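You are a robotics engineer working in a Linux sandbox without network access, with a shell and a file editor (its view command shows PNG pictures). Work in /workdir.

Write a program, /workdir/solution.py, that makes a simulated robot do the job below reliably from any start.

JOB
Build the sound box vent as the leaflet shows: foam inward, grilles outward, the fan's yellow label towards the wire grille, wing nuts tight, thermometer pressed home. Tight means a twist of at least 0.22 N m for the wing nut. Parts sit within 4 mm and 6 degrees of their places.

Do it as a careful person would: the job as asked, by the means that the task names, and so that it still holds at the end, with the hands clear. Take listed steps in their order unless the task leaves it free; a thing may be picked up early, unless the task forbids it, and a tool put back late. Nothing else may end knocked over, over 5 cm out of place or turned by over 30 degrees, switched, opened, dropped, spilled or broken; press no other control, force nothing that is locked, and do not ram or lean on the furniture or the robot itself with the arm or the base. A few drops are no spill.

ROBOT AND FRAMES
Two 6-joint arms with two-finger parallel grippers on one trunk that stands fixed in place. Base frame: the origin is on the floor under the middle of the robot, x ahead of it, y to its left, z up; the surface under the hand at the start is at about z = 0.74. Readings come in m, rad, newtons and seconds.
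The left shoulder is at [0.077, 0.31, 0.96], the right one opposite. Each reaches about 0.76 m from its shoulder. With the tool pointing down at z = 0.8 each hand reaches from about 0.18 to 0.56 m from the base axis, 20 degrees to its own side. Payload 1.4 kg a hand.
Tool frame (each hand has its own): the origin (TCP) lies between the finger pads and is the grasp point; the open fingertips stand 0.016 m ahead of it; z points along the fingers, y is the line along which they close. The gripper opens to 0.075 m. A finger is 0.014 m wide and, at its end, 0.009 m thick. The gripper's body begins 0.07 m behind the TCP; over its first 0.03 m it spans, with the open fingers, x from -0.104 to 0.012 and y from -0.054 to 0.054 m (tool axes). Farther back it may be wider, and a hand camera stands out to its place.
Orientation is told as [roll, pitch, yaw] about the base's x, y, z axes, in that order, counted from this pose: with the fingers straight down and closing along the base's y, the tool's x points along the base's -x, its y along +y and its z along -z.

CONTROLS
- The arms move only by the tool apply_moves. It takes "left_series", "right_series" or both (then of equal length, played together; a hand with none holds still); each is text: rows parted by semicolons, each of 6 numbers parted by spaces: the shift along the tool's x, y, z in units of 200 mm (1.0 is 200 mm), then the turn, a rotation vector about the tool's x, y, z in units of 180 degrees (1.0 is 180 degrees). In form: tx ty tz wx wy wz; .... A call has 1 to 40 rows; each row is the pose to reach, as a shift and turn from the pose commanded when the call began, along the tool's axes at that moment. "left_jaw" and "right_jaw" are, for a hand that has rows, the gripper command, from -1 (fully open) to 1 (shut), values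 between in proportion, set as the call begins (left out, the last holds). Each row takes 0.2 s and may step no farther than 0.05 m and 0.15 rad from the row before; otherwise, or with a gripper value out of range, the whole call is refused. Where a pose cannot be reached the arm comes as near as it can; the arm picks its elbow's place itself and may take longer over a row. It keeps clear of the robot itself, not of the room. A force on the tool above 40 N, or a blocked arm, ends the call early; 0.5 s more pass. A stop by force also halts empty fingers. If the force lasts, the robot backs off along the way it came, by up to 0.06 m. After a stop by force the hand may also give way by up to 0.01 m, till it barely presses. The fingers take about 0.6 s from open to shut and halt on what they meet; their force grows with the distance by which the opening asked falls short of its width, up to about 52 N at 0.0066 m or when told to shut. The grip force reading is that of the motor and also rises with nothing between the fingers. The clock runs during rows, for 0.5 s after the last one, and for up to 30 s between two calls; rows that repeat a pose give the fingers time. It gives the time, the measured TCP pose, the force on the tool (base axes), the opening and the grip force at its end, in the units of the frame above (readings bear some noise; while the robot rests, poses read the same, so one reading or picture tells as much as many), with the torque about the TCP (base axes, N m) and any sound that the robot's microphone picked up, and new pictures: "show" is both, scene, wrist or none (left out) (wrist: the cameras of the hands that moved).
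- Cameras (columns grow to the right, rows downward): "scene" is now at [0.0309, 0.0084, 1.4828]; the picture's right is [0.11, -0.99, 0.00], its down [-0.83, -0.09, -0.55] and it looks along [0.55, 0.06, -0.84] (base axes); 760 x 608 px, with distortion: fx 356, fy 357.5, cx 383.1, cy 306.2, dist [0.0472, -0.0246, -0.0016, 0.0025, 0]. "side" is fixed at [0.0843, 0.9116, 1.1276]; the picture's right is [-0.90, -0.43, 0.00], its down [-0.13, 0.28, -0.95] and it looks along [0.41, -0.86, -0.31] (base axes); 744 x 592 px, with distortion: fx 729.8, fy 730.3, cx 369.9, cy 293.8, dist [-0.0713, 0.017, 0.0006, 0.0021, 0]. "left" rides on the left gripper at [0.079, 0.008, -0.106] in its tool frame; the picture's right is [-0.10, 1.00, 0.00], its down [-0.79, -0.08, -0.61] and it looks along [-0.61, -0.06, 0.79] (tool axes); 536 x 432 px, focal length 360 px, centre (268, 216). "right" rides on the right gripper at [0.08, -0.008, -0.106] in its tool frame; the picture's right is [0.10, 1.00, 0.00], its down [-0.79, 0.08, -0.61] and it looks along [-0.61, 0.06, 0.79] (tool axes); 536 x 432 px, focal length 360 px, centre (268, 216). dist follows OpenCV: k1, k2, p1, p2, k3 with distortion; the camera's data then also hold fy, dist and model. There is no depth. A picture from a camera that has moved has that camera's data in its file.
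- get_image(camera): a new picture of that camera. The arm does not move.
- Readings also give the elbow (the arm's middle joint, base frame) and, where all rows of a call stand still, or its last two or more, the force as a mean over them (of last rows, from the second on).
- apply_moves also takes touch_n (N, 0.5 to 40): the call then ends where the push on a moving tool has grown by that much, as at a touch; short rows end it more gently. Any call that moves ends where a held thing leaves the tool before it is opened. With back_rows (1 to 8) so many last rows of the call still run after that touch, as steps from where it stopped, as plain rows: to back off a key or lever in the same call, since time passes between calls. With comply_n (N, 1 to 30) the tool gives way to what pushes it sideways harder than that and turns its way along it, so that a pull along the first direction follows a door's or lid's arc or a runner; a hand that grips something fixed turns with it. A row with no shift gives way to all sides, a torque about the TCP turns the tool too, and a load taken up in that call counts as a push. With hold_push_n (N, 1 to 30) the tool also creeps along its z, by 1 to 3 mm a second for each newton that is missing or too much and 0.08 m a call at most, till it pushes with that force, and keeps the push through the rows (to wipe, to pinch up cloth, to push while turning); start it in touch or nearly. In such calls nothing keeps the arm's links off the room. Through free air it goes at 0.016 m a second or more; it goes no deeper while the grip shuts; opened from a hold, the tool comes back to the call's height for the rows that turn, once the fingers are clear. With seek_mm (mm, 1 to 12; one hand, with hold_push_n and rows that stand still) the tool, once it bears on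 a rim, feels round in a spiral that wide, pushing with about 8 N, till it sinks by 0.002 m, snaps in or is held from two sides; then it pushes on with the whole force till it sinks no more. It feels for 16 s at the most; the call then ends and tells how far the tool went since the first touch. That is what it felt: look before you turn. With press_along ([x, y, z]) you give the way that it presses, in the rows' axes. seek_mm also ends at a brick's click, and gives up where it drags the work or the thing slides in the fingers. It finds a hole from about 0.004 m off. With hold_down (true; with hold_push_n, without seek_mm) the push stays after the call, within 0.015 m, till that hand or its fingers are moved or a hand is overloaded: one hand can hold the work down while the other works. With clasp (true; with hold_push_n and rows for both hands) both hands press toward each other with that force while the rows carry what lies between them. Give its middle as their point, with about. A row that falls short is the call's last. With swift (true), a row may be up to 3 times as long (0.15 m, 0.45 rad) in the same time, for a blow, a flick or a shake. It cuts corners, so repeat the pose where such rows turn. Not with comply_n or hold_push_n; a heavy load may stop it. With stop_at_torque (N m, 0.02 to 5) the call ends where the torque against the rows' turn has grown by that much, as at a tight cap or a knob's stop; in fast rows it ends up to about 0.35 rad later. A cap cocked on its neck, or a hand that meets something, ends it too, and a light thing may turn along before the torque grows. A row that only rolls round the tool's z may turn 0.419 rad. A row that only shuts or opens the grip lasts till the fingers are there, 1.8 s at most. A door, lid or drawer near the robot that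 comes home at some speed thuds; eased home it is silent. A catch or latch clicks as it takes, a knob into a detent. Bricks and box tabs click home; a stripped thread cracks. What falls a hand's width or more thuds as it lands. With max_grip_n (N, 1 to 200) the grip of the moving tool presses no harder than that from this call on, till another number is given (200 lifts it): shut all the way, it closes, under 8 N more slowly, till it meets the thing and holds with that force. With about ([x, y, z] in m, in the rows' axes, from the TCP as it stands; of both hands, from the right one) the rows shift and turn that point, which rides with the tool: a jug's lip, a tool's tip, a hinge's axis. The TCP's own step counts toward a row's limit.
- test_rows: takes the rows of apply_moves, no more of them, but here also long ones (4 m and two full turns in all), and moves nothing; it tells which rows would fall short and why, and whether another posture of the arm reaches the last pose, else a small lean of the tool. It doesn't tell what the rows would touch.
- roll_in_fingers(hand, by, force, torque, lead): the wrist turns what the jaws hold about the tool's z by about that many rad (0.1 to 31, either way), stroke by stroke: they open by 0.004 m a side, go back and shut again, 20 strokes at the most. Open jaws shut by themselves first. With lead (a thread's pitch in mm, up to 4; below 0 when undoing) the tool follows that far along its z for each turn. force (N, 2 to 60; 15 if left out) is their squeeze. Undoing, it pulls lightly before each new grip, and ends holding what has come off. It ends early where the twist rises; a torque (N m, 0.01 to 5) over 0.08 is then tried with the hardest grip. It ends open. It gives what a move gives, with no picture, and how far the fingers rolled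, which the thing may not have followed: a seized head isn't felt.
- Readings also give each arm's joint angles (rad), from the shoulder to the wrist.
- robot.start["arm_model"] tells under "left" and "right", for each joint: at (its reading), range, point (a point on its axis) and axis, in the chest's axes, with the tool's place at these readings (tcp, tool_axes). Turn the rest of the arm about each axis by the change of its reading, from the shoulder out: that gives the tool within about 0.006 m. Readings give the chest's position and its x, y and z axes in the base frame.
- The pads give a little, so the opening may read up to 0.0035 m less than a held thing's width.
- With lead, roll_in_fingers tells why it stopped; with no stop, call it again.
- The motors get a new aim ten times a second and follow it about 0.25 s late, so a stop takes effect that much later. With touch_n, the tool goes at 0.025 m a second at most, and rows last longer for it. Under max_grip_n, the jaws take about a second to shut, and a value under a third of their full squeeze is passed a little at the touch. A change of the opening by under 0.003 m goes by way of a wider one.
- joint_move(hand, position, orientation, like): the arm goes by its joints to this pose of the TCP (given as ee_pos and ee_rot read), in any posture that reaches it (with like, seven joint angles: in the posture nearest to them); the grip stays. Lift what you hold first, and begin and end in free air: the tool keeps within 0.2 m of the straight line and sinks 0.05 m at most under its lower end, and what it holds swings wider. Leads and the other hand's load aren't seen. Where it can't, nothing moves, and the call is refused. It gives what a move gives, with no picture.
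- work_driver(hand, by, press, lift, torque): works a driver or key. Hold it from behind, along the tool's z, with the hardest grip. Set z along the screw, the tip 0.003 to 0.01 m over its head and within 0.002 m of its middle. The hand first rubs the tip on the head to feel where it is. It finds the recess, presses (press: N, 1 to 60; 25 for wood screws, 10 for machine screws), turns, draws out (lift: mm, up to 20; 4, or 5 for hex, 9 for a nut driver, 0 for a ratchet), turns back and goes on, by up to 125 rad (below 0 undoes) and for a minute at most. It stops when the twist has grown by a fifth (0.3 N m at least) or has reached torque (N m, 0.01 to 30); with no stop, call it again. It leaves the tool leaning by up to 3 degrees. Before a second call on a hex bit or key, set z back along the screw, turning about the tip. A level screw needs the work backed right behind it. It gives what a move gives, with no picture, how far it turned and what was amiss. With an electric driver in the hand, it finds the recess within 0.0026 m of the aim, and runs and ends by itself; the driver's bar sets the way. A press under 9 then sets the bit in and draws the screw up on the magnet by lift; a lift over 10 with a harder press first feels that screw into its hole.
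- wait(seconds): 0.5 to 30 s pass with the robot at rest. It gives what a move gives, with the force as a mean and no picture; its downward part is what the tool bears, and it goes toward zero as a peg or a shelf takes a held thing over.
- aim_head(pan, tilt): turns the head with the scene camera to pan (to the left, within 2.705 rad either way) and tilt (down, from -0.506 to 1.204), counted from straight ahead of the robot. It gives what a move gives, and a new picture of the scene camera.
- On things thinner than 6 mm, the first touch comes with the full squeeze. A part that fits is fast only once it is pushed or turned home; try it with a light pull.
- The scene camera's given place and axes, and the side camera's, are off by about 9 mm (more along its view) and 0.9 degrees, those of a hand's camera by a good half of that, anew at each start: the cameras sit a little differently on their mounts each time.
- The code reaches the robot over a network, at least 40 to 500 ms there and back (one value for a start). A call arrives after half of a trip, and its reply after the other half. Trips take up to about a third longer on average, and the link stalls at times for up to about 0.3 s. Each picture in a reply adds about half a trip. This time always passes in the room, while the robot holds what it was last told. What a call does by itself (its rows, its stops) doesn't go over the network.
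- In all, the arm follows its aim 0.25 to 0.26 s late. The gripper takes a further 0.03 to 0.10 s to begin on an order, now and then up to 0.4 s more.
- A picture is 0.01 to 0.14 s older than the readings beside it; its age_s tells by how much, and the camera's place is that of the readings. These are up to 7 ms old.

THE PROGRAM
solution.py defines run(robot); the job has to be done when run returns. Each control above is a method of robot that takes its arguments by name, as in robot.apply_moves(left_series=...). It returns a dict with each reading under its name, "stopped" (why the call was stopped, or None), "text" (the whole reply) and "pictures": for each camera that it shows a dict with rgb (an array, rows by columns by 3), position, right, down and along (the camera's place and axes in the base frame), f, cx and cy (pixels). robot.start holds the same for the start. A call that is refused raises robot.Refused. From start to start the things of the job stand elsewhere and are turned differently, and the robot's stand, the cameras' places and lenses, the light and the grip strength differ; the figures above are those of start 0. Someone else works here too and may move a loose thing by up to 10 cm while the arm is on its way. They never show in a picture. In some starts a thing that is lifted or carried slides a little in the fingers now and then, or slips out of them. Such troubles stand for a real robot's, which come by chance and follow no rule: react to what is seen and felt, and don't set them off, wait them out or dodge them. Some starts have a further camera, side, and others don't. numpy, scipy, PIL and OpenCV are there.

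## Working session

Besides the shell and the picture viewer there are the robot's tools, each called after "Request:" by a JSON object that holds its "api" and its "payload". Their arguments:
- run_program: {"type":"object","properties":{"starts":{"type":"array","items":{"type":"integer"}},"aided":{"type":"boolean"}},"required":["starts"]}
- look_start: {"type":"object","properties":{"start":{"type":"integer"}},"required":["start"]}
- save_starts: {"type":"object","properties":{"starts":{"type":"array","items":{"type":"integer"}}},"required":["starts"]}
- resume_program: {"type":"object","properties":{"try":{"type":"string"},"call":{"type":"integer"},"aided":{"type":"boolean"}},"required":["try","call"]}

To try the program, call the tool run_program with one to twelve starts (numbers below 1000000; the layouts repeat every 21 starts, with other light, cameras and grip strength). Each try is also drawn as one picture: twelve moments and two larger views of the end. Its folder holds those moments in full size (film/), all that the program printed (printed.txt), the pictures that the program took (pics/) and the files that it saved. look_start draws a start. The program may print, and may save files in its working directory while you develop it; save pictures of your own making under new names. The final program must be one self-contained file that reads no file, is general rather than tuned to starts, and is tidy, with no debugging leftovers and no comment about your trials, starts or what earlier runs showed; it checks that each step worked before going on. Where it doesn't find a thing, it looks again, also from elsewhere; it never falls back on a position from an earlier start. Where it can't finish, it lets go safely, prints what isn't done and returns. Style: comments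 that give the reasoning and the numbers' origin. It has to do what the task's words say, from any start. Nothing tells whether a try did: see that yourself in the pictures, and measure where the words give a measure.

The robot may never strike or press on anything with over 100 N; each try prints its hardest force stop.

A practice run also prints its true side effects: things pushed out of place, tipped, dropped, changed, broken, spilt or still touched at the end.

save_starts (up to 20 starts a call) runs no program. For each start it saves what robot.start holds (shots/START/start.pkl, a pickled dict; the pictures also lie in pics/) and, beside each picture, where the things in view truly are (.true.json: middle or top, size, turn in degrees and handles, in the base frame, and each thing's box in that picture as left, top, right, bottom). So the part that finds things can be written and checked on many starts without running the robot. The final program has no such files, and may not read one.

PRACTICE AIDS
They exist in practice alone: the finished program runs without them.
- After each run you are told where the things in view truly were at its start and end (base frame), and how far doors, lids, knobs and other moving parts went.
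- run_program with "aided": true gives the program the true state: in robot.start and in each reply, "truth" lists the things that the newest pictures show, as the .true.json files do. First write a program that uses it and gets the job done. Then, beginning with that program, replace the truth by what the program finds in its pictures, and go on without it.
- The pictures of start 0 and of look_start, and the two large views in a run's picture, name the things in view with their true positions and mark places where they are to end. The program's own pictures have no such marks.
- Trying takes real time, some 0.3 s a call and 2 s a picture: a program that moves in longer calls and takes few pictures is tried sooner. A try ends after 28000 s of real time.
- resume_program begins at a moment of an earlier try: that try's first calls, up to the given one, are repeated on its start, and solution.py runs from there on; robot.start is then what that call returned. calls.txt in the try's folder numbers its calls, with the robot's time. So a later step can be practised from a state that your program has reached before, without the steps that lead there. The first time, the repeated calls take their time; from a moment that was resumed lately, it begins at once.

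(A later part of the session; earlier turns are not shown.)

```bash
cd /workdir; cat dev/k2.py dev/k3.py
```

```text
# ---------------------------------------------------------------------------------------------
# The kit, measured from pictures (mm). A panel's origin is the middle of its shoulder, with x along it,
# z up and its marked side (grille, foam or label) towards +y; so a seated panel's origin lies on its board.

TABLE_Z = 0.74
TALL, TAB, LID = 87, 9, 9
STUDS = [(x, y) for x in (-138, 138) for y in (-73, 73)]
STUD_TOP = 116


def slot(x, y, long, wide, across=False):
    a, b = (wide, long) if across else (long, wide)
    return box(SLOT, (x - a / 2, x + a / 2), (y - b / 2, y + b / 2), (-1, 0.02))


def panel(material, length, tab, *faces):
    return Shape(box(material, length, 12, (0, TALL)), box(material, tab, 12, (-TAB, 0)), *faces)


def wing(side):
    outline = [(5, 3), (5, 8.6), (9.6, 17.2), (16.8, 17.2), (18.7, 12.2), (15.1, 5.3), (9, 3)]
    return METAL, np.array([[side * x, y, z] for x, z in outline for y in (-1.8, 1.8)], float)


# Where the leaflet puts each panel on the floor: x, y (mm) and the way its marked side faces (degrees of yaw).
SEATS = {"baffle": [(-52, 14, 90), (-2, -14, 90), (48, 14, 90)], "fan": [(98, 0, -90)], "filter": [(-100, 0, 90)],
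         "louvre": [(-140, 0, 90)], "grille": [(140, 0, -90)], "wall": [(0, 56, 180), (0, -56, 0)]}
# How the kit comes on its rack and its tray.
RACKED = {"filter": [(0, 0, 0)], "louvre": [(-118, 0, 180)], "grille": [(118, 0, 180)],
          "wall": [(0, 115, 0), (0, 170, 0)]}
RACK_BAFFLES = [(x, 57.3, 0) for x in (-105.7, 0, 105.7)]
ON_TRAY = {kind: [(x, y, 0) for y in (82.5, 27.5, -27.5, -82.5)] for kind, x in (("buffer", -75), ("nut", -15))}
PROBE_HOLE = (72, 0)

SHAPES = {
    "floor": Shape(box(WOOD, 320, 170, (-18, 0)), slot(98, 0, 82, 27.3, True),
                   *[slot(x, y, 121.3, 13.8) for x, y, _ in SEATS["wall"]],
                   *[slot(x, y, 37.6, 13.6, True) for kind in ("baffle", "filter", "louvre", "grille") for x, y, _ in SEATS[kind]],
                   *[rod(METAL, 5.7, (0, STUD_TOP - 0.5), at, sides=8) for at in STUDS]),
    "lid": Shape(box(WOOD, 320.5, 170.5, (0.5, LID)), box(WOOD, (-49.5, 34.5), 20.4, (LID, 29)),
                 *[rod(HOLE, 8.2, (8, LID + 0.02), at, sides=8) for at in STUDS], rod(HOLE, 5.6, (8, LID + 0.02), PROBE_HOLE, sides=8)),
    "rack": Shape(box(WOOD, 332.5, (-25, 197), (-18, 0)), *[slot(x, y, 37.6, 13.6) for x, y, _ in RACK_BAFFLES]),
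    "tray": Shape(box(WOOD, 241, 231, (-37, 0))),
    "baffle": panel(WOOD, 60, 36, *[box(DARK, 58, (6 * side, 10.5 * side), (3, 85)) for side in (1, -1)]),
    "filter": panel(BLUE, 88, 36),
    "louvre": panel(WOOD, 88, 36, rod(METAL, 74, (6, 9), (0, 44), 1), rod(OTHER, 63, (-6.02, -5), (0, 44), 1)),
    "grille": panel(WOOD, 88, 36, rod(OTHER, 72, (6, 9), (0, 44), 1), rod(OTHER, 63, (-6.02, -5), (0, 44), 1)),
    "wall": panel(WOOD, 292, 120, box(DARK, 286, (6, 10.4), (2, 85))),
    "fan": Shape(box(DARK, 79.8, 24.9, (-TAB, 79.8 - TAB)), rod(YELLOW, 32, (11, 12.47), (0, 40 - TAB), 1)),
    "buffer": Shape(rod(DARK, 22, (0, 8))),
    "nut": Shape(rod(METAL, 14, (0, 9), sides=12), wing(1), wing(-1)),
    "thermometer": Shape(rod(CHROME, 37, (0, 12)), rod(PAPER, 35, (11, 12.02)), rod(CHROME, 4, (-30, 0), sides=8)),
    "leaflet": Shape(box(PAPER, 4, 414, (0, 302))),
}
# The height of each thing's origin when it stands on the table (mm).
STANDS = dict(floor=18, lid=0, rack=18, tray=38, buffer=0, nut=0, leaflet=0, fan=TAB, baffle=TAB, filter=TAB,
              louvre=TAB, grille=TAB, wall=TAB)


LEAFLET_LEAN = 26.6 * DEG


def place(x, y, yaw=0, z=0):
    return flat_pose(x * MM, y * MM, z * MM, yaw * DEG)


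# ---------------------------------------------------------------------------------------------
# Keeping clear: boxes against boxes.

def boxes(placed):
    """The poses and half sizes of all boxes of these (poses, shape) pairs."""
    return (np.concatenate([T[..., None, :, :] @ shape.frames for T, shape in placed], -3),
            np.vstack([shape.halves for _, shape in placed]))


def clearance(movers, obstacles, cap=0.04):
    """For each of a row of poses of the moving boxes, their distance from the obstacles, up to `cap`
    (by separating axes, so never overstated; below zero where they overlap)."""
    (frames, half), (back, size) = movers, (inv(obstacles[0]), obstacles[1])
    local = frames[..., :3, 3] @ back[:, :3, :3].reshape(-1, 3).T + back[:, :3, 3].ravel()
    beyond = np.maximum(np.abs(local) - size.ravel(), 0) ** 2
    reach = (np.linalg.norm(half, axis=1)[:, None] + cap) ** 2
    row, mover, other = np.nonzero(beyond[..., 0::3] + beyond[..., 1::3] + beyond[..., 2::3] < reach)
    D = back[other] @ frames[row, mover]
    R = D[:, :3, :3]
    own, fixed = np.swapaxes(R, 1, 2), np.broadcast_to(np.eye(3), R.shape)
    axes = unit(np.concatenate([fixed, own, np.cross(fixed[:, :, None], own[:, None]).reshape(-1, 9, 3)], 1) + 1e-9)
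    apart = np.abs(axes @ D[:, :3, 3:]) - np.abs(axes) @ size[other][..., None] - np.abs(axes @ R) @ half[mover][..., None]
    result = np.full(len(frames), cap)
    np.minimum.at(result, row, apart.max((1, 2), initial=-1))
    return result


# ---------------------------------------------------------------------------------------------
# The arms: where they truly are, and how to bring them to a pose in spite of friction.

OPENING = 0.075
# A finger's cross-sections as the hand's camera shows them: height, front, back, inner and outer face (mm).
FINGER = [(15.6, 8.3, -4.2, 0, 0.6), (9.3, 6.1, -11.1, 0, 4.1), (-9.6, 6.6, -27.2, 0.6, 6.7),
          (-49.9, 6.8, -61, 3.1, 23.2)]


def finger_shape(side):
    rings = [np.array([[f, side * i, z], [b, side * i, z], [f, side * o, z], [b, side * (i + o) / 2, z]])
             for z, f, b, i, o in FINGER]
    return Shape(*[(DARK, np.vstack(pair)) for pair in zip(rings, rings[1:])],
                 box(OTHER, (-88, 10), (2 * side, 27 * side), (-69, -48)))


def finger_bulk(side):
    """The same outline in steps, and at least as thick as the description has the finger's end."""
    return Shape(*[box(OTHER, (back, 8), (0, side * thick), z) for z, back, thick in (
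        ((11, 16), -9, 8), ((1, 11), -18, 8), ((-10, 1), -27, 8), ((-23, -10), -38, 12), ((-36, -23), -50, 18),
        ((-49, -36), -61, 23), ((-69, -49), -88, 27))])


FINGER_BULK = [finger_bulk(1), finger_bulk(-1)]
HAND_SHAPE = Shape(box(OTHER, (-104, 12), 112, (-100, -66)), rod(OTHER, 66, (-200, -100), (-44, 0), sides=8))
LINK_SHAPES = [None, Shape(box(OTHER, 110, 110, (-40, 300))), Shape(box(OTHER, (-40, 280), 84, (-45, 55))),
               Shape(box(OTHER, (-40, 100), 72, (-110, 30))), None, None]
CAMERA_SHAPE = Shape(box(OTHER, 34, 34, (-32, -2)), box(OTHER, 14, (0, 75), (-70, -20)))
# What each joint's reading may be off by, and how far it rests short of its command (degrees).
JOINT_ERROR = np.array([1.6, 0.7, 0.7, 2.5, 2.2, 4.0]) * DEG
FRICTION = np.array([0.33, 1.25, 0.85, 0.65, 0.65, 0.75]) * DEG
PLAY = spread(1.5, 1.2, 0.3, 0.4)
HAND_MOUNT = np.array([3 * MM, 3 * MM, 6.5 * MM, 0.3 * DEG, 0.3 * DEG, 0.3 * DEG])
# About how far the hand and its load travel for a radian of each joint (m).
LEVER = np.array([0.45, 0.45, 0.35, 0.28, 0.22, 0.14])


class Trouble(Exception):
    """A step did not work; whoever catches this looks again and tries anew."""


def camera_pose(data):
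    u, _, v = np.linalg.svd(np.stack([data["right"], data["down"], data["along"]], 1))
    return pose(data["position"], u @ v)


def read_pose(reply, hand):
    return pose(reply[hand + "_ee_pos"], Rotation.from_euler("xyz", reply[hand + "_ee_rot"]).as_matrix() @ DOWN)


class Arm:
    def __init__(self, rig, name):
        self.rig, self.name, self.links, world = rig, name, [], rig.world
        for axis, error, shape in zip(JOINT_AXES, JOINT_ERROR, LINK_SHAPES):
            self.links.append(Node(world, "link", (self.links or [None])[-1], None, np.eye(6)[3 + axis] * error, shape))
        self.hand = Node(world, "hand", self.links[-1], None, PLAY, HAND_SHAPE)
        self.fingers = [Node(world, "finger", self.hand, None, np.eye(6)[1] * 0.2 * MM, finger_shape(s)) for s in (1, -1)]
        self.camera = Node(world, "camera", self.hand, None, HAND_MOUNT, CAMERA_SHAPE)
        self.grasp = Node(world, "grasp", self.hand)
        start = rig.robot.start
        self.camera.read = inv(read_pose(start, name)) @ camera_pose(start["pictures"][name])
        self.q = ik(name, read_pose(start, name))[0]
        self.command = self.q.copy()
        self.lag = np.array([-FRICTION, FRICTION])
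        self.held, self.jaw = None, OPENING
        self.update(start)

    def update(self, reply):
        q = ik(self.name, read_pose(reply, self.name))[0]
        self.hand.fade(math.exp(-0.12 - np.abs(q - self.q).max() / (8 * DEG)), PLAY)
        self.q, self.width = q, reply[self.name + "_grip_width"]
        self.force = np.array(reply[self.name + "_wrist_force"])
        for node, T in zip(self.links + [self.hand], arm_links(self.name, q)):
            node.read = T
        for node, side in zip(self.fingers, (1, -1)):
            node.read = pose([0, side * self.width / 2, 0])

    @property
    def pose(self):
        return self.hand.pose

    @property
    def offsets(self):
        return np.array([rotvec(link.T[:3, :3])[axis] for link, axis in zip(self.links, JOINT_AXES)])

    def solve(self, T):
        """The joint readings at which the tool truly has the poses T, and the room left to the joints' ends."""
        return ik(self.name, T @ inv(self.hand.T), self.offsets)

    def boxes(self, q, opening=None):
        """The boxes of the arm at a row of joint readings: as it is now, or empty with this opening."""
        links = chain(self.name, q + self.offsets)
        hand = links[-1] @ self.hand.T
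        placed = [(T, shape) for T, shape in zip(links, LINK_SHAPES) if shape]
        placed += [(hand, HAND_SHAPE), (hand @ self.camera.read, CAMERA_SHAPE)]
        if opening is None:
            opening = max(self.width, self.jaw)
            if self.held:
                placed.append((hand @ inv(self.pose) @ self.held.pose, self.held.shape))
        placed += [(hand @ flat_pose(0, side * opening / 2, 0, 0), shape) for side, shape in zip((1, -1), FINGER_BULK)]
        return boxes(placed)

    def route(self, goal, obstacles, margin):
        """A joint path to the goal that keeps the margin, or as much of it as its two ends allow:
        the shortest way through random postures, whose links are tested only as they are needed."""
        ends = np.array([self.q, goal])
        at_ends = clearance(self.boxes(ends), obstacles)

        def free(q):
            way = np.linalg.norm((q[:, None] - ends) * LEVER, axis=-1)
            return clearance(self.boxes(q), obstacles, margin) >= np.minimum(margin, (at_ends - 0.002 + 0.12 * way).min(1))

        def joined(a, b):
            return free(np.linspace(a, b, 3 + int(np.linalg.norm((b - a) * LEVER) / 0.012))).all()

        if joined(*ends):
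            return [goal]
        random = self.rig.world.random
        q = ends[0] + np.clip(random.uniform(-0.4, 1.4, (400, 1)), 0, 1) * (goal - ends[0])
        q = q + random.normal(size=q.shape) * random.uniform(0, 0.1, (400, 1)) / LEVER * [1, 1, 1, 1, 0.4, 1]
        q[:, 1] -= random.uniform(0, 0.3, 400)
        above, room = self.solve(up(np.linspace(0.02, 0.14, 7))[:, None] @ fk(self.name, ends + self.offsets))
        q = np.vstack([above[room > 0.02], np.clip(q, Q_LOW + 0.04, Q_HIGH - 0.04)])
        q = np.vstack([ends, q[free(q)][:170]])
        length = np.linalg.norm((q[:, None] - q) * LEVER, axis=-1) + 0.02
        length[0, 1] = length[1, 0] = np.inf
        tested = set()
        for _ in range(400):
            before = dijkstra(length, indices=1, return_predecessors=True)[1]
            if before[0] < 0:
                break
            path = [0]
            while path[-1] != 1:
                path.append(before[path[-1]])
            for a, b in zip(path, path[1:]):
                if (a, b) not in tested and not joined(q[a], q[b]):
                    length[a, b] = length[b, a] = np.inf
                    break
                tested.add((a, b))
            else:
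                return list(q[path[1:]])
        return None

    def lead(self, path):
        """Commands for a joint path: each runs ahead of its joint by the friction in the way it goes."""
        commands, last, ahead = [], self.q, self.command - self.q
        for q in path:
            moves = np.abs(q - last) > 0.04 * DEG
            ahead = np.where(moves, self.lag[(q > last).astype(int), range(6)], ahead)
            last = np.where(moves, q, last)
            commands.append(np.clip(last + ahead, Q_LOW + 0.002, Q_HIGH - 0.002))
        return commands

    def send(self, commands, jaw=None, step=0.04, **options):
        """Play joint commands as rows, split where a row would step too far."""
        path = [self.command]
        for q in commands:
            for count in itertools.count(1):
                part = np.linspace(path[-1], q, count + 1)
                poses = fk(self.name, part)
                steps = gap(poses[:-1], poses[1:])
                if np.linalg.norm(steps[:, :3], axis=1).max() <= step and np.linalg.norm(steps[:, 3:], axis=1).max() <= 0.14:
                    break
            path += list(part[1:])
        if jaw is not None:
            self.jaw = jaw
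            options[self.name + "_jaw"] = float(np.clip(1 - 2 * jaw / OPENING, -1, 1))
        for first in range(1, len(path), 40):
            part = np.array(path[first:first + 40])
            rows = gap(fk(self.name, self.command), fk(self.name, part)) / np.repeat([0.2, math.pi], 3)
            options[self.name + "_series"] = "; ".join(" ".join("%.6f" % v for v in row) for row in rows)
            reply = self.rig.call("apply_moves", **options)
            self.command = self.q.copy() if reply["stopped"] else part[-1]
            if reply["stopped"]:
                break
        return reply

    def follow(self, path, learn=True, **options):
        """Move the joints' readings along a path; in free air, learn the friction from where they end."""
        before = self.q
        reply = self.send(self.lead(path), **options)
        if reply["stopped"] and learn:
            raise Trouble(reply["stopped"])
        if learn:
            went = path[-1] - (path[-2] if len(path) > 1 else before)
            for j in np.flatnonzero(np.abs(went) > 0.04 * DEG):
                way = int(went[j] > 0)
                change = np.clip(self.command[j] - self.q[j] - self.lag[way, j], -0.6 * DEG, 0.6 * DEG)
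                self.lag[way, j] += 0.4 * change
        return reply

    def glide(self, T, step=0.012, **options):
        """Move the tool to T along a straight line."""
        way = gap(self.pose, T)
        count = 2 + int(max(np.linalg.norm(way[:3]) / step, np.linalg.norm(way[3:]) / 0.1))
        q, room = self.solve(self.pose @ nudge(np.linspace(0, 1, count + 1)[1:, None] * way))
        if room.min() < -0.01:
            raise Trouble("out of reach")
        return self.follow(list(q), **options)

    def home_in(self, T, within, point=(0, 0, 0), tries=5):
        """Glide to T, and go on correcting until a point that rides with the tool is that near its place."""
        for _ in range(tries):
            miss = gap(self.pose, T)
            if max(np.linalg.norm(miss[:3] + np.cross(miss[3:], point)), 0.06 * np.linalg.norm(miss[3:])) < within:
                break
            self.glide(T)

    def resync(self):
        """Make the command known again, after a call in which the robot moved it by itself."""
        T = fk(self.name, self.q)
        self.command = self.q.copy()
        self.rig.call("joint_move", hand=self.name, position=T[:3, 3].tolist(),
                      orientation=Rotation.from_matrix(T[:3, :3] @ DOWN).as_euler("xyz").tolist())

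    def set_jaw(self, opening, **options):
        return self.send([self.command] * 2, jaw=opening, **options)


class Rig:
    """The robot and the belief about it and the room."""

    def __init__(self, robot):
        self.robot, self.world = robot, World()
        self.head = Node(self.world, "camera", None, None, 1.8 * HAND_MOUNT)
        self.arms = {name: Arm(self, name) for name in SIDE}

    def call(self, control, **arguments):
        reply = getattr(self.robot, control)(**arguments)
        if "left_ee_pos" in reply:
            for arm in self.arms.values():
                arm.update(reply)
        return reply

    def picture(self, camera):
        data = self.call("get_image", camera=camera)["pictures"][camera]
        if camera in self.arms:
            return Picture(data, self.arms[camera].camera)
        self.head.read = camera_pose(data)
        return Picture(data, self.head)
```

```bash
cd /workdir; cat dev/k4.py dev/k5.py
```

```text
# ---------------------------------------------------------------------------------------------
# Finding the things.

def sweep(attitudes, spots, yaws):
    """Every attitude (a pose at the table's origin), at every spot (x, y), turned by every yaw."""
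    turned = (pose(R=turn(2, np.asarray(yaws, float)))[:, None] @ np.array(attitudes)).reshape(-1, 4, 4)
    return (pose(np.insert(np.asarray(spots, float), 2, 0, axis=1))[:, None] @ turned).reshape(-1, 4, 4)


def patch(middle, radius, step):
    line = np.arange(-round(radius / step), round(radius / step) + 1) * step
    grid = np.stack(np.meshgrid(line, line), -1).reshape(-1, 2)
    return grid[np.linalg.norm(grid, axis=1) <= radius + 1e-6] + middle[:2]


def resting(shape, R, level):
    """The pose with attitude R at which a shape's lowest corner lies at the given level."""
    return pose([0, 0, level - (shape.corners @ R.T)[:, 2].min()], R)


def attitudes(kind, level=TABLE_Z):
    """The ways in which a thing can rest on a flat surface."""
    ways = [0]
    if kind == "leaflet":
        return [pose([0, 0, level], turn(1, LEAFLET_LEAN))]
    if kind == "thermometer":
        ways = [0, 90, 180, 58]
    elif kind in SEATS:
        ways = [0, 90] if kind in ("baffle", "filter") else [0, 90, -90]
    return [resting(SHAPES[kind], turn(0, a * DEG), level) for a in ways]


GROUND = Shape(box(GREEN, 4000, 4000, (-200, 0)))
SEATED = spread(0.4, 0.2, 0.7, 0.6)
TWINS = {"tray": (90, 180, 270), "floor": (180,), "lid": (180,), "fan": (180,)}


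class Room:
    def __init__(self, rig):
        self.rig, self.world, self.things = rig, rig.world, {}

    def add(self, kind, parent=None, T=None, sigma=None):
        thing = Node(self.world, kind, parent, pose([0, 0, -5]) if T is None else T, sigma, SHAPES[kind])
        self.things.setdefault(kind, []).append(thing)
        return thing

    def at_rest(self, without=()):
        return [thing for things in self.things.values() for thing in things
                if thing.name != "leaflet" and not any(node in without for node in thing.line)]

    def obstacles(self, without=(), arm=None):
        """The boxes of the table, of all things but these and what rides on them, and of an arm."""
        frames, half = boxes([(up(TABLE_Z), GROUND)] + [(thing.pose, thing.shape) for thing in self.at_rest(without) + self.things["leaflet"]])
        if arm:
            more = arm.boxes(arm.q)
            frames, half = np.vstack([frames, more[0]]), np.vstack([half, more[1] + 0.01])
        return frames, half

    def on_level(self, picture, pixels, z):
        origin, rays = picture.camera.pose[:3, 3], picture.rays(np.asarray(pixels, float))
        return (origin + rays * (z - origin[2]) / np.minimum(rays[:, 2:], -1e-3))[:, :2]

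    def find_table(self, picture):
        green = cv2.morphologyEx((picture.suits[..., GREEN] > 0.6).astype(np.uint8), cv2.MORPH_OPEN, np.ones((3, 3)))
        _, labels, stats, _ = cv2.connectedComponentsWithStats(cv2.dilate(green, np.ones((25, 25))))
        pixels = np.argwhere((labels == 1 + stats[1:, cv2.CC_STAT_AREA].argmax()) & (green > 0))[::3, ::-1]
        rim = cv2.approxPolyDP(cv2.convexHull(pixels.astype(np.int32)), 2, True)[:, 0]
        self.outline = self.on_level(picture, rim, TABLE_Z)
        corners = np.array([[x, y, z] for x, y in self.outline / MM for z in (-30, 0)], float)
        self.table = Node(self.world, "table", None, pose([0, 0, TABLE_Z]), None, Shape((GREEN, corners)))

    def spots(self, step):
        grid = patch(self.outline.mean(0), 0.8, step)
        return grid[self.table.shape.distance(np.insert(grid, 2, -0.015, axis=1)) < -0.01]

    def odd_spots(self, picture, materials, z, step, without=None):
        """Spots at height z under pixels of these materials that nothing known accounts for."""
        mask = picture.suits[..., materials].max(-1) > 0.5
        pixels = np.argwhere(cv2.morphologyEx(mask.astype(np.uint8), cv2.MORPH_OPEN, np.ones((2, 2))))[:, ::-1]
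        spots = np.unique(np.round(self.on_level(picture, pixels, z) / step), axis=0) * step
        spots = spots[self.table.shape.distance(np.insert(spots, 2, -0.015, axis=1)) < -0.012]
        points = np.insert(spots, 2, z, axis=1)
        pixels = picture.project(points)
        known = self.world.cast(picture.camera.pose[:3, 3], picture.rays(pixels), [without])[2]
        return spots[picture.suit(pixels, known) < 0.5]

    def find_board(self, picture, kind, spots, contents, keep=4):
        """Find a board together with the things that come on it."""
        board = self.add(kind)
        board.shape = Shape(*board.shape.solids, *[solid for name, places in contents.items() for at in places
                                                   for solid in SHAPES[name].moved(place(*at))])
        poses = sweep(attitudes(kind), spots, np.arange(0, 360, 7.5) * DEG)
        merit = hunt(self.world, picture, board, poses, spread(8, 0.3, 0.05, 2.5), keep, twins=TWINS.get(kind, ()))
        say(kind, merit, *self.world.note)
        board.shape = SHAPES[kind]
        for name, places in contents.items():
            for at in places:
                self.add(name, board, place(*at), SEATED if kind == "rack" else spread(1.5, 0.1, 0.1, 2))
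        return merit

    def find_loose(self, picture, thing, spots, step):
        """Find a thing that stands or lies on the table or a board, somewhere over these spots."""
        ways = attitudes(thing.name)
        period = {"baffle": 180}.get(thing.name, 360)
        poses = np.vstack([sweep([way], spots, np.arange(0, period if k == 0 else 360, 15) * DEG) for k, way in enumerate(ways)])
        middle = carry(poses, thing.shape.centre)
        poses[:, :2, 3] -= middle[:, :2] - poses[:, :2, 3]
        poses[:, 2, 3] += self.ground(poses[:, :2, 3], thing) - TABLE_Z
        if thing.name == "baffle":
            poses = np.vstack([poses, [self.things["rack"][0].pose @ place(*at) for at in RACK_BAFFLES]])
        merit = hunt(self.world, picture, thing, poses, spread(step * 600, 0.3, 0.3, 8), 5,
                     0.3 * (poses[:, 2, 2] > 0.9) * (thing.name in SEATS), TWINS.get(thing.name, ()))
        say(thing.name, merit, *self.world.note)
        if thing.name == "baffle":
            rack = self.things["rack"][0]
            for at in RACK_BAFFLES:
                if np.linalg.norm(gap(rack.pose @ place(*at), thing.pose)[:3]) < 0.02:
                    thing.put(rack, place(*at), SEATED)
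        return merit

    def ground(self, spots, without=None):
        """The height of the table or the board at each spot."""
        level = np.full(len(spots), TABLE_Z)
        for kind in ("rack", "tray", "floor", "lid"):
            for board in self.things.get(kind, []):
                if board is not without:
                    corners = board.shape.corners[:8]
                    local = carry(inv(board.pose), np.insert(spots, 2, 0, axis=1))[:, :2]
                    over = ((local > corners.min(0)[:2]) & (local < corners.max(0)[:2])).all(1)
                    level = np.where(over, np.maximum(level, board.pose[2, 3] + corners[:, 2].max()), level)
        return level

    def survey(self, picture):
        world = self.world
        self.find_table(picture)
        self.find_board(picture, "rack", self.odd_spots(picture, [BLUE], TABLE_Z + 0.06, 0.012), RACKED)
        self.find_board(picture, "leaflet", self.odd_spots(picture, [PAPER], TABLE_Z, 0.025), {})
        for kind, contents in (("tray", ON_TRAY), ("floor", {}), ("lid", {})):
            spots = self.odd_spots(picture, [WOOD], TABLE_Z + STANDS[kind] * MM, 0.015)
            self.find_board(picture, kind, spots, contents, keep=10)
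        self.find_loose(picture, self.add("fan"), self.odd_spots(picture, [DARK], TABLE_Z + 0.06, 0.012), 0.012)
        for _ in range(3):
            self.find_loose(picture, self.add("baffle"), self.odd_spots(picture, [DARK], TABLE_Z + 0.045, 0.008), 0.008)


# ---------------------------------------------------------------------------------------------
# Choosing grips, hands and places to regrip.

def pinch(point, across, toward):
    """The tool's pose at a point (mm), closing along `across` with the fingers pointing along `toward`."""
    return pose(np.array(point) * MM, np.stack([np.cross(across, toward), across, toward], -1))


def slant(degrees, axis=0):
    """Straight down, leant towards the x or y axis."""
    return np.eye(3)[axis] * math.sin(degrees * DEG) - np.eye(3)[2] * math.cos(degrees * DEG)


Grip = collections.namedtuple("Grip", "pose width cost")


@functools.cache
def grips(kind):
    """The ways to hold a thing, in its own axes, as arrays. The cost says how little a way is liked."""
    shape, ways = SHAPES[kind], []
    low, high = shape.corners.min(0) / MM, shape.corners.max(0) / MM
    x_axis, y_axis, _ = np.eye(3)
    for flip in (1, -1):
        if kind in SEATS:
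            # By the top edge, deep enough for the whole pad (it ends 10 mm behind the TCP).
            for x in np.arange(-96, 97, 12) if kind == "wall" else (-20, 0, 20):
                for tilt in range(-40, 41, 8):
                    ways.append((pinch((x, (low[1] + high[1]) / 2, high[2] - 12), flip * y_axis, slant(tilt)),
                                 high[1] - low[1], abs(x) / 150 + (tilt / 45) ** 2))
        if kind == "baffle":
            # Across its width, which is the only way when it lies flat.
            for z in (45, 70):
                for tilt in range(-120, 121, 10):
                    ways.append((pinch((0, 0, z), flip * x_axis, slant(tilt, 1)), 60, 1.5))
        if kind == "lid":
            for tilt in range(-40, 41, 8):
                ways.append((pinch((-8, 0, 29), flip * y_axis, slant(tilt)), 19, (tilt / 45) ** 2))
        if kind == "floor":
            for y in (-74, 74):
                for tilt in (-20, -10, 0, 10, 20):
                    ways.append((pinch((0, y, 9), flip * y_axis, slant(tilt)), 22.1, (tilt / 45) ** 2))
    poses, widths, costs = map(np.array, zip(*ways))
    return Grip(poses, widths * MM, costs)


class Seat:
    """A place for a thing: a pose on a parent, and how deep the thing sinks in after its first touch."""

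    def __init__(self, parent, T, depth=0.0, cost=0.0):
        self.parent, self.T, self.depth, self.cost = parent, T, depth, cost

    @property
    def pose(self):
        return self.parent.pose @ self.T


def opening_for(width):
    return np.minimum(width + 0.014, OPENING)


def hover(shape, T, obstacles):
    """How far a thing must rise from T to be 12 mm above whatever stands within 26 mm of it."""
    heights = np.arange(0.012, 0.2, 0.004)
    room = clearance(boxes([(up(heights) @ T, shape)]), obstacles, 0.026)
    return next((h for k, h in enumerate(heights) if (room[k:] >= np.minimum(0.026, 0.0115 + heights[k:] - h)).all()), 0.2)


def rise(shape, T, tool):
    """How far the tool must rise for its fingertips to be 15 mm above the thing at T."""
    return carry(T, shape.corners)[..., 2].max(-1)[..., None] + 0.031 - tool[..., 2, 3]


def plan(room, thing, goals, rests, holder=None):
    """The first leg (arm, grip, seat) of the cheapest way to bring a thing to one of the goals, putting
    it down on the rests to regrip where need be. Reach is reckoned for all ways at once; clearance,
    which takes longer, only for the places that the best way so far uses."""
    arms, shape, ways = list(room.rig.arms.values()), thing.shape, grips(thing.name)
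    if holder:
        ways = Grip(*(np.concatenate([[v], rest]) for v, rest in zip((inv(thing.pose) @ holder.pose, holder.width, 0), ways)))
    seats = [None] + goals + rests
    places = np.array([thing.pose] + [seat.pose for seat in seats[1:]])
    fees = np.array([np.inf] + [seat.cost for seat in seats[1:]])
    tools, around = places[:, None] @ ways.pose, room.obstacles([thing])
    lifts = np.maximum(rise(shape, places, tools), 0.02)

    def reach(arm, tool, lift):
        (low, low_room), (high, high_room) = arm.solve(tool), arm.solve(up(lift) @ tool)
        spare = np.minimum(low_room, high_room) - 0.03
        return low, high, np.where((spare > 0) & (tool[..., 2, 2] < 0), 0.012 / (np.abs(spare) + 0.01), np.inf)

    cost = np.array([reach(arm, tools, lifts)[2] for arm in arms])
    if holder:
        cost[:, :, 0] = np.where([[arm is holder] for arm in arms], cost[:, :, 0], np.inf)
        cost[:, 0] = np.inf
        cost[arms.index(holder), 0, 0] = 0
    checked = {(a, 0) for a in (0, 1) if holder}
    while True:
        to_go = np.where(np.arange(len(seats)) <= len(goals), 0, np.inf)
        for _ in range(3):
            arriving = cost + (to_go + fees)[:, None]
            total = cost + (arriving.min(1) + ways.cost + 2)[:, None]
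            to_go = np.minimum(to_go, total.min((0, 2)))
        if np.isinf(total[:, 0]).all():
            return None
        legs, at = [], 0
        while not 0 < at <= len(goals):
            a, g = np.unravel_index(total[:, at].argmin(), total[:, at].shape)
            legs.append((a, g, at, at := arriving[a, :, g].argmin()))
        unchecked = {(a, p) for a, _, *ends in legs for p in ends} - checked
        if not unchecked:
            a, g, _, p = legs[0]
            say("  plan", thing.name, [(arms[a].name, ways.pose[g, :3, 3] * 1e3, ways.pose[g, :3, 2], p) for a, g, _, p in legs], total[:, 0].min(), len(checked))
            return arms[a], Grip(*(v[g] for v in ways)), seats[p]
        for a, p in unchecked:
            low, high, cost[a, p] = (lambda r: (*r[:2], np.where(np.isfinite(cost[a, p]), r[2], np.inf)))(
                reach(arms[a], tools[p], np.maximum(lifts[p], hover(shape, places[p], around) * (thing.name != "floor"))))
            ok = np.flatnonzero(np.isfinite(cost[a, p]))
            if len(ok):
                opening = opening_for(ways.width[ok])
                spare = np.min([clearance(arms[a].boxes(q[ok], opening), around, 0.02) for q in (low, (low + high) / 2, high)], 0)
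                if thing.name != "floor":
                    own = clearance(arms[a].boxes(low[ok], opening), boxes([(places[p], shape)]), 0.02)
                    spare = np.where(own > 0.001, spare, -1)
                cost[a, p, ok] += np.where(spare > 0.0005, 0.003 / (np.abs(spare) + 0.001), np.inf)
        checked |= unchecked
```

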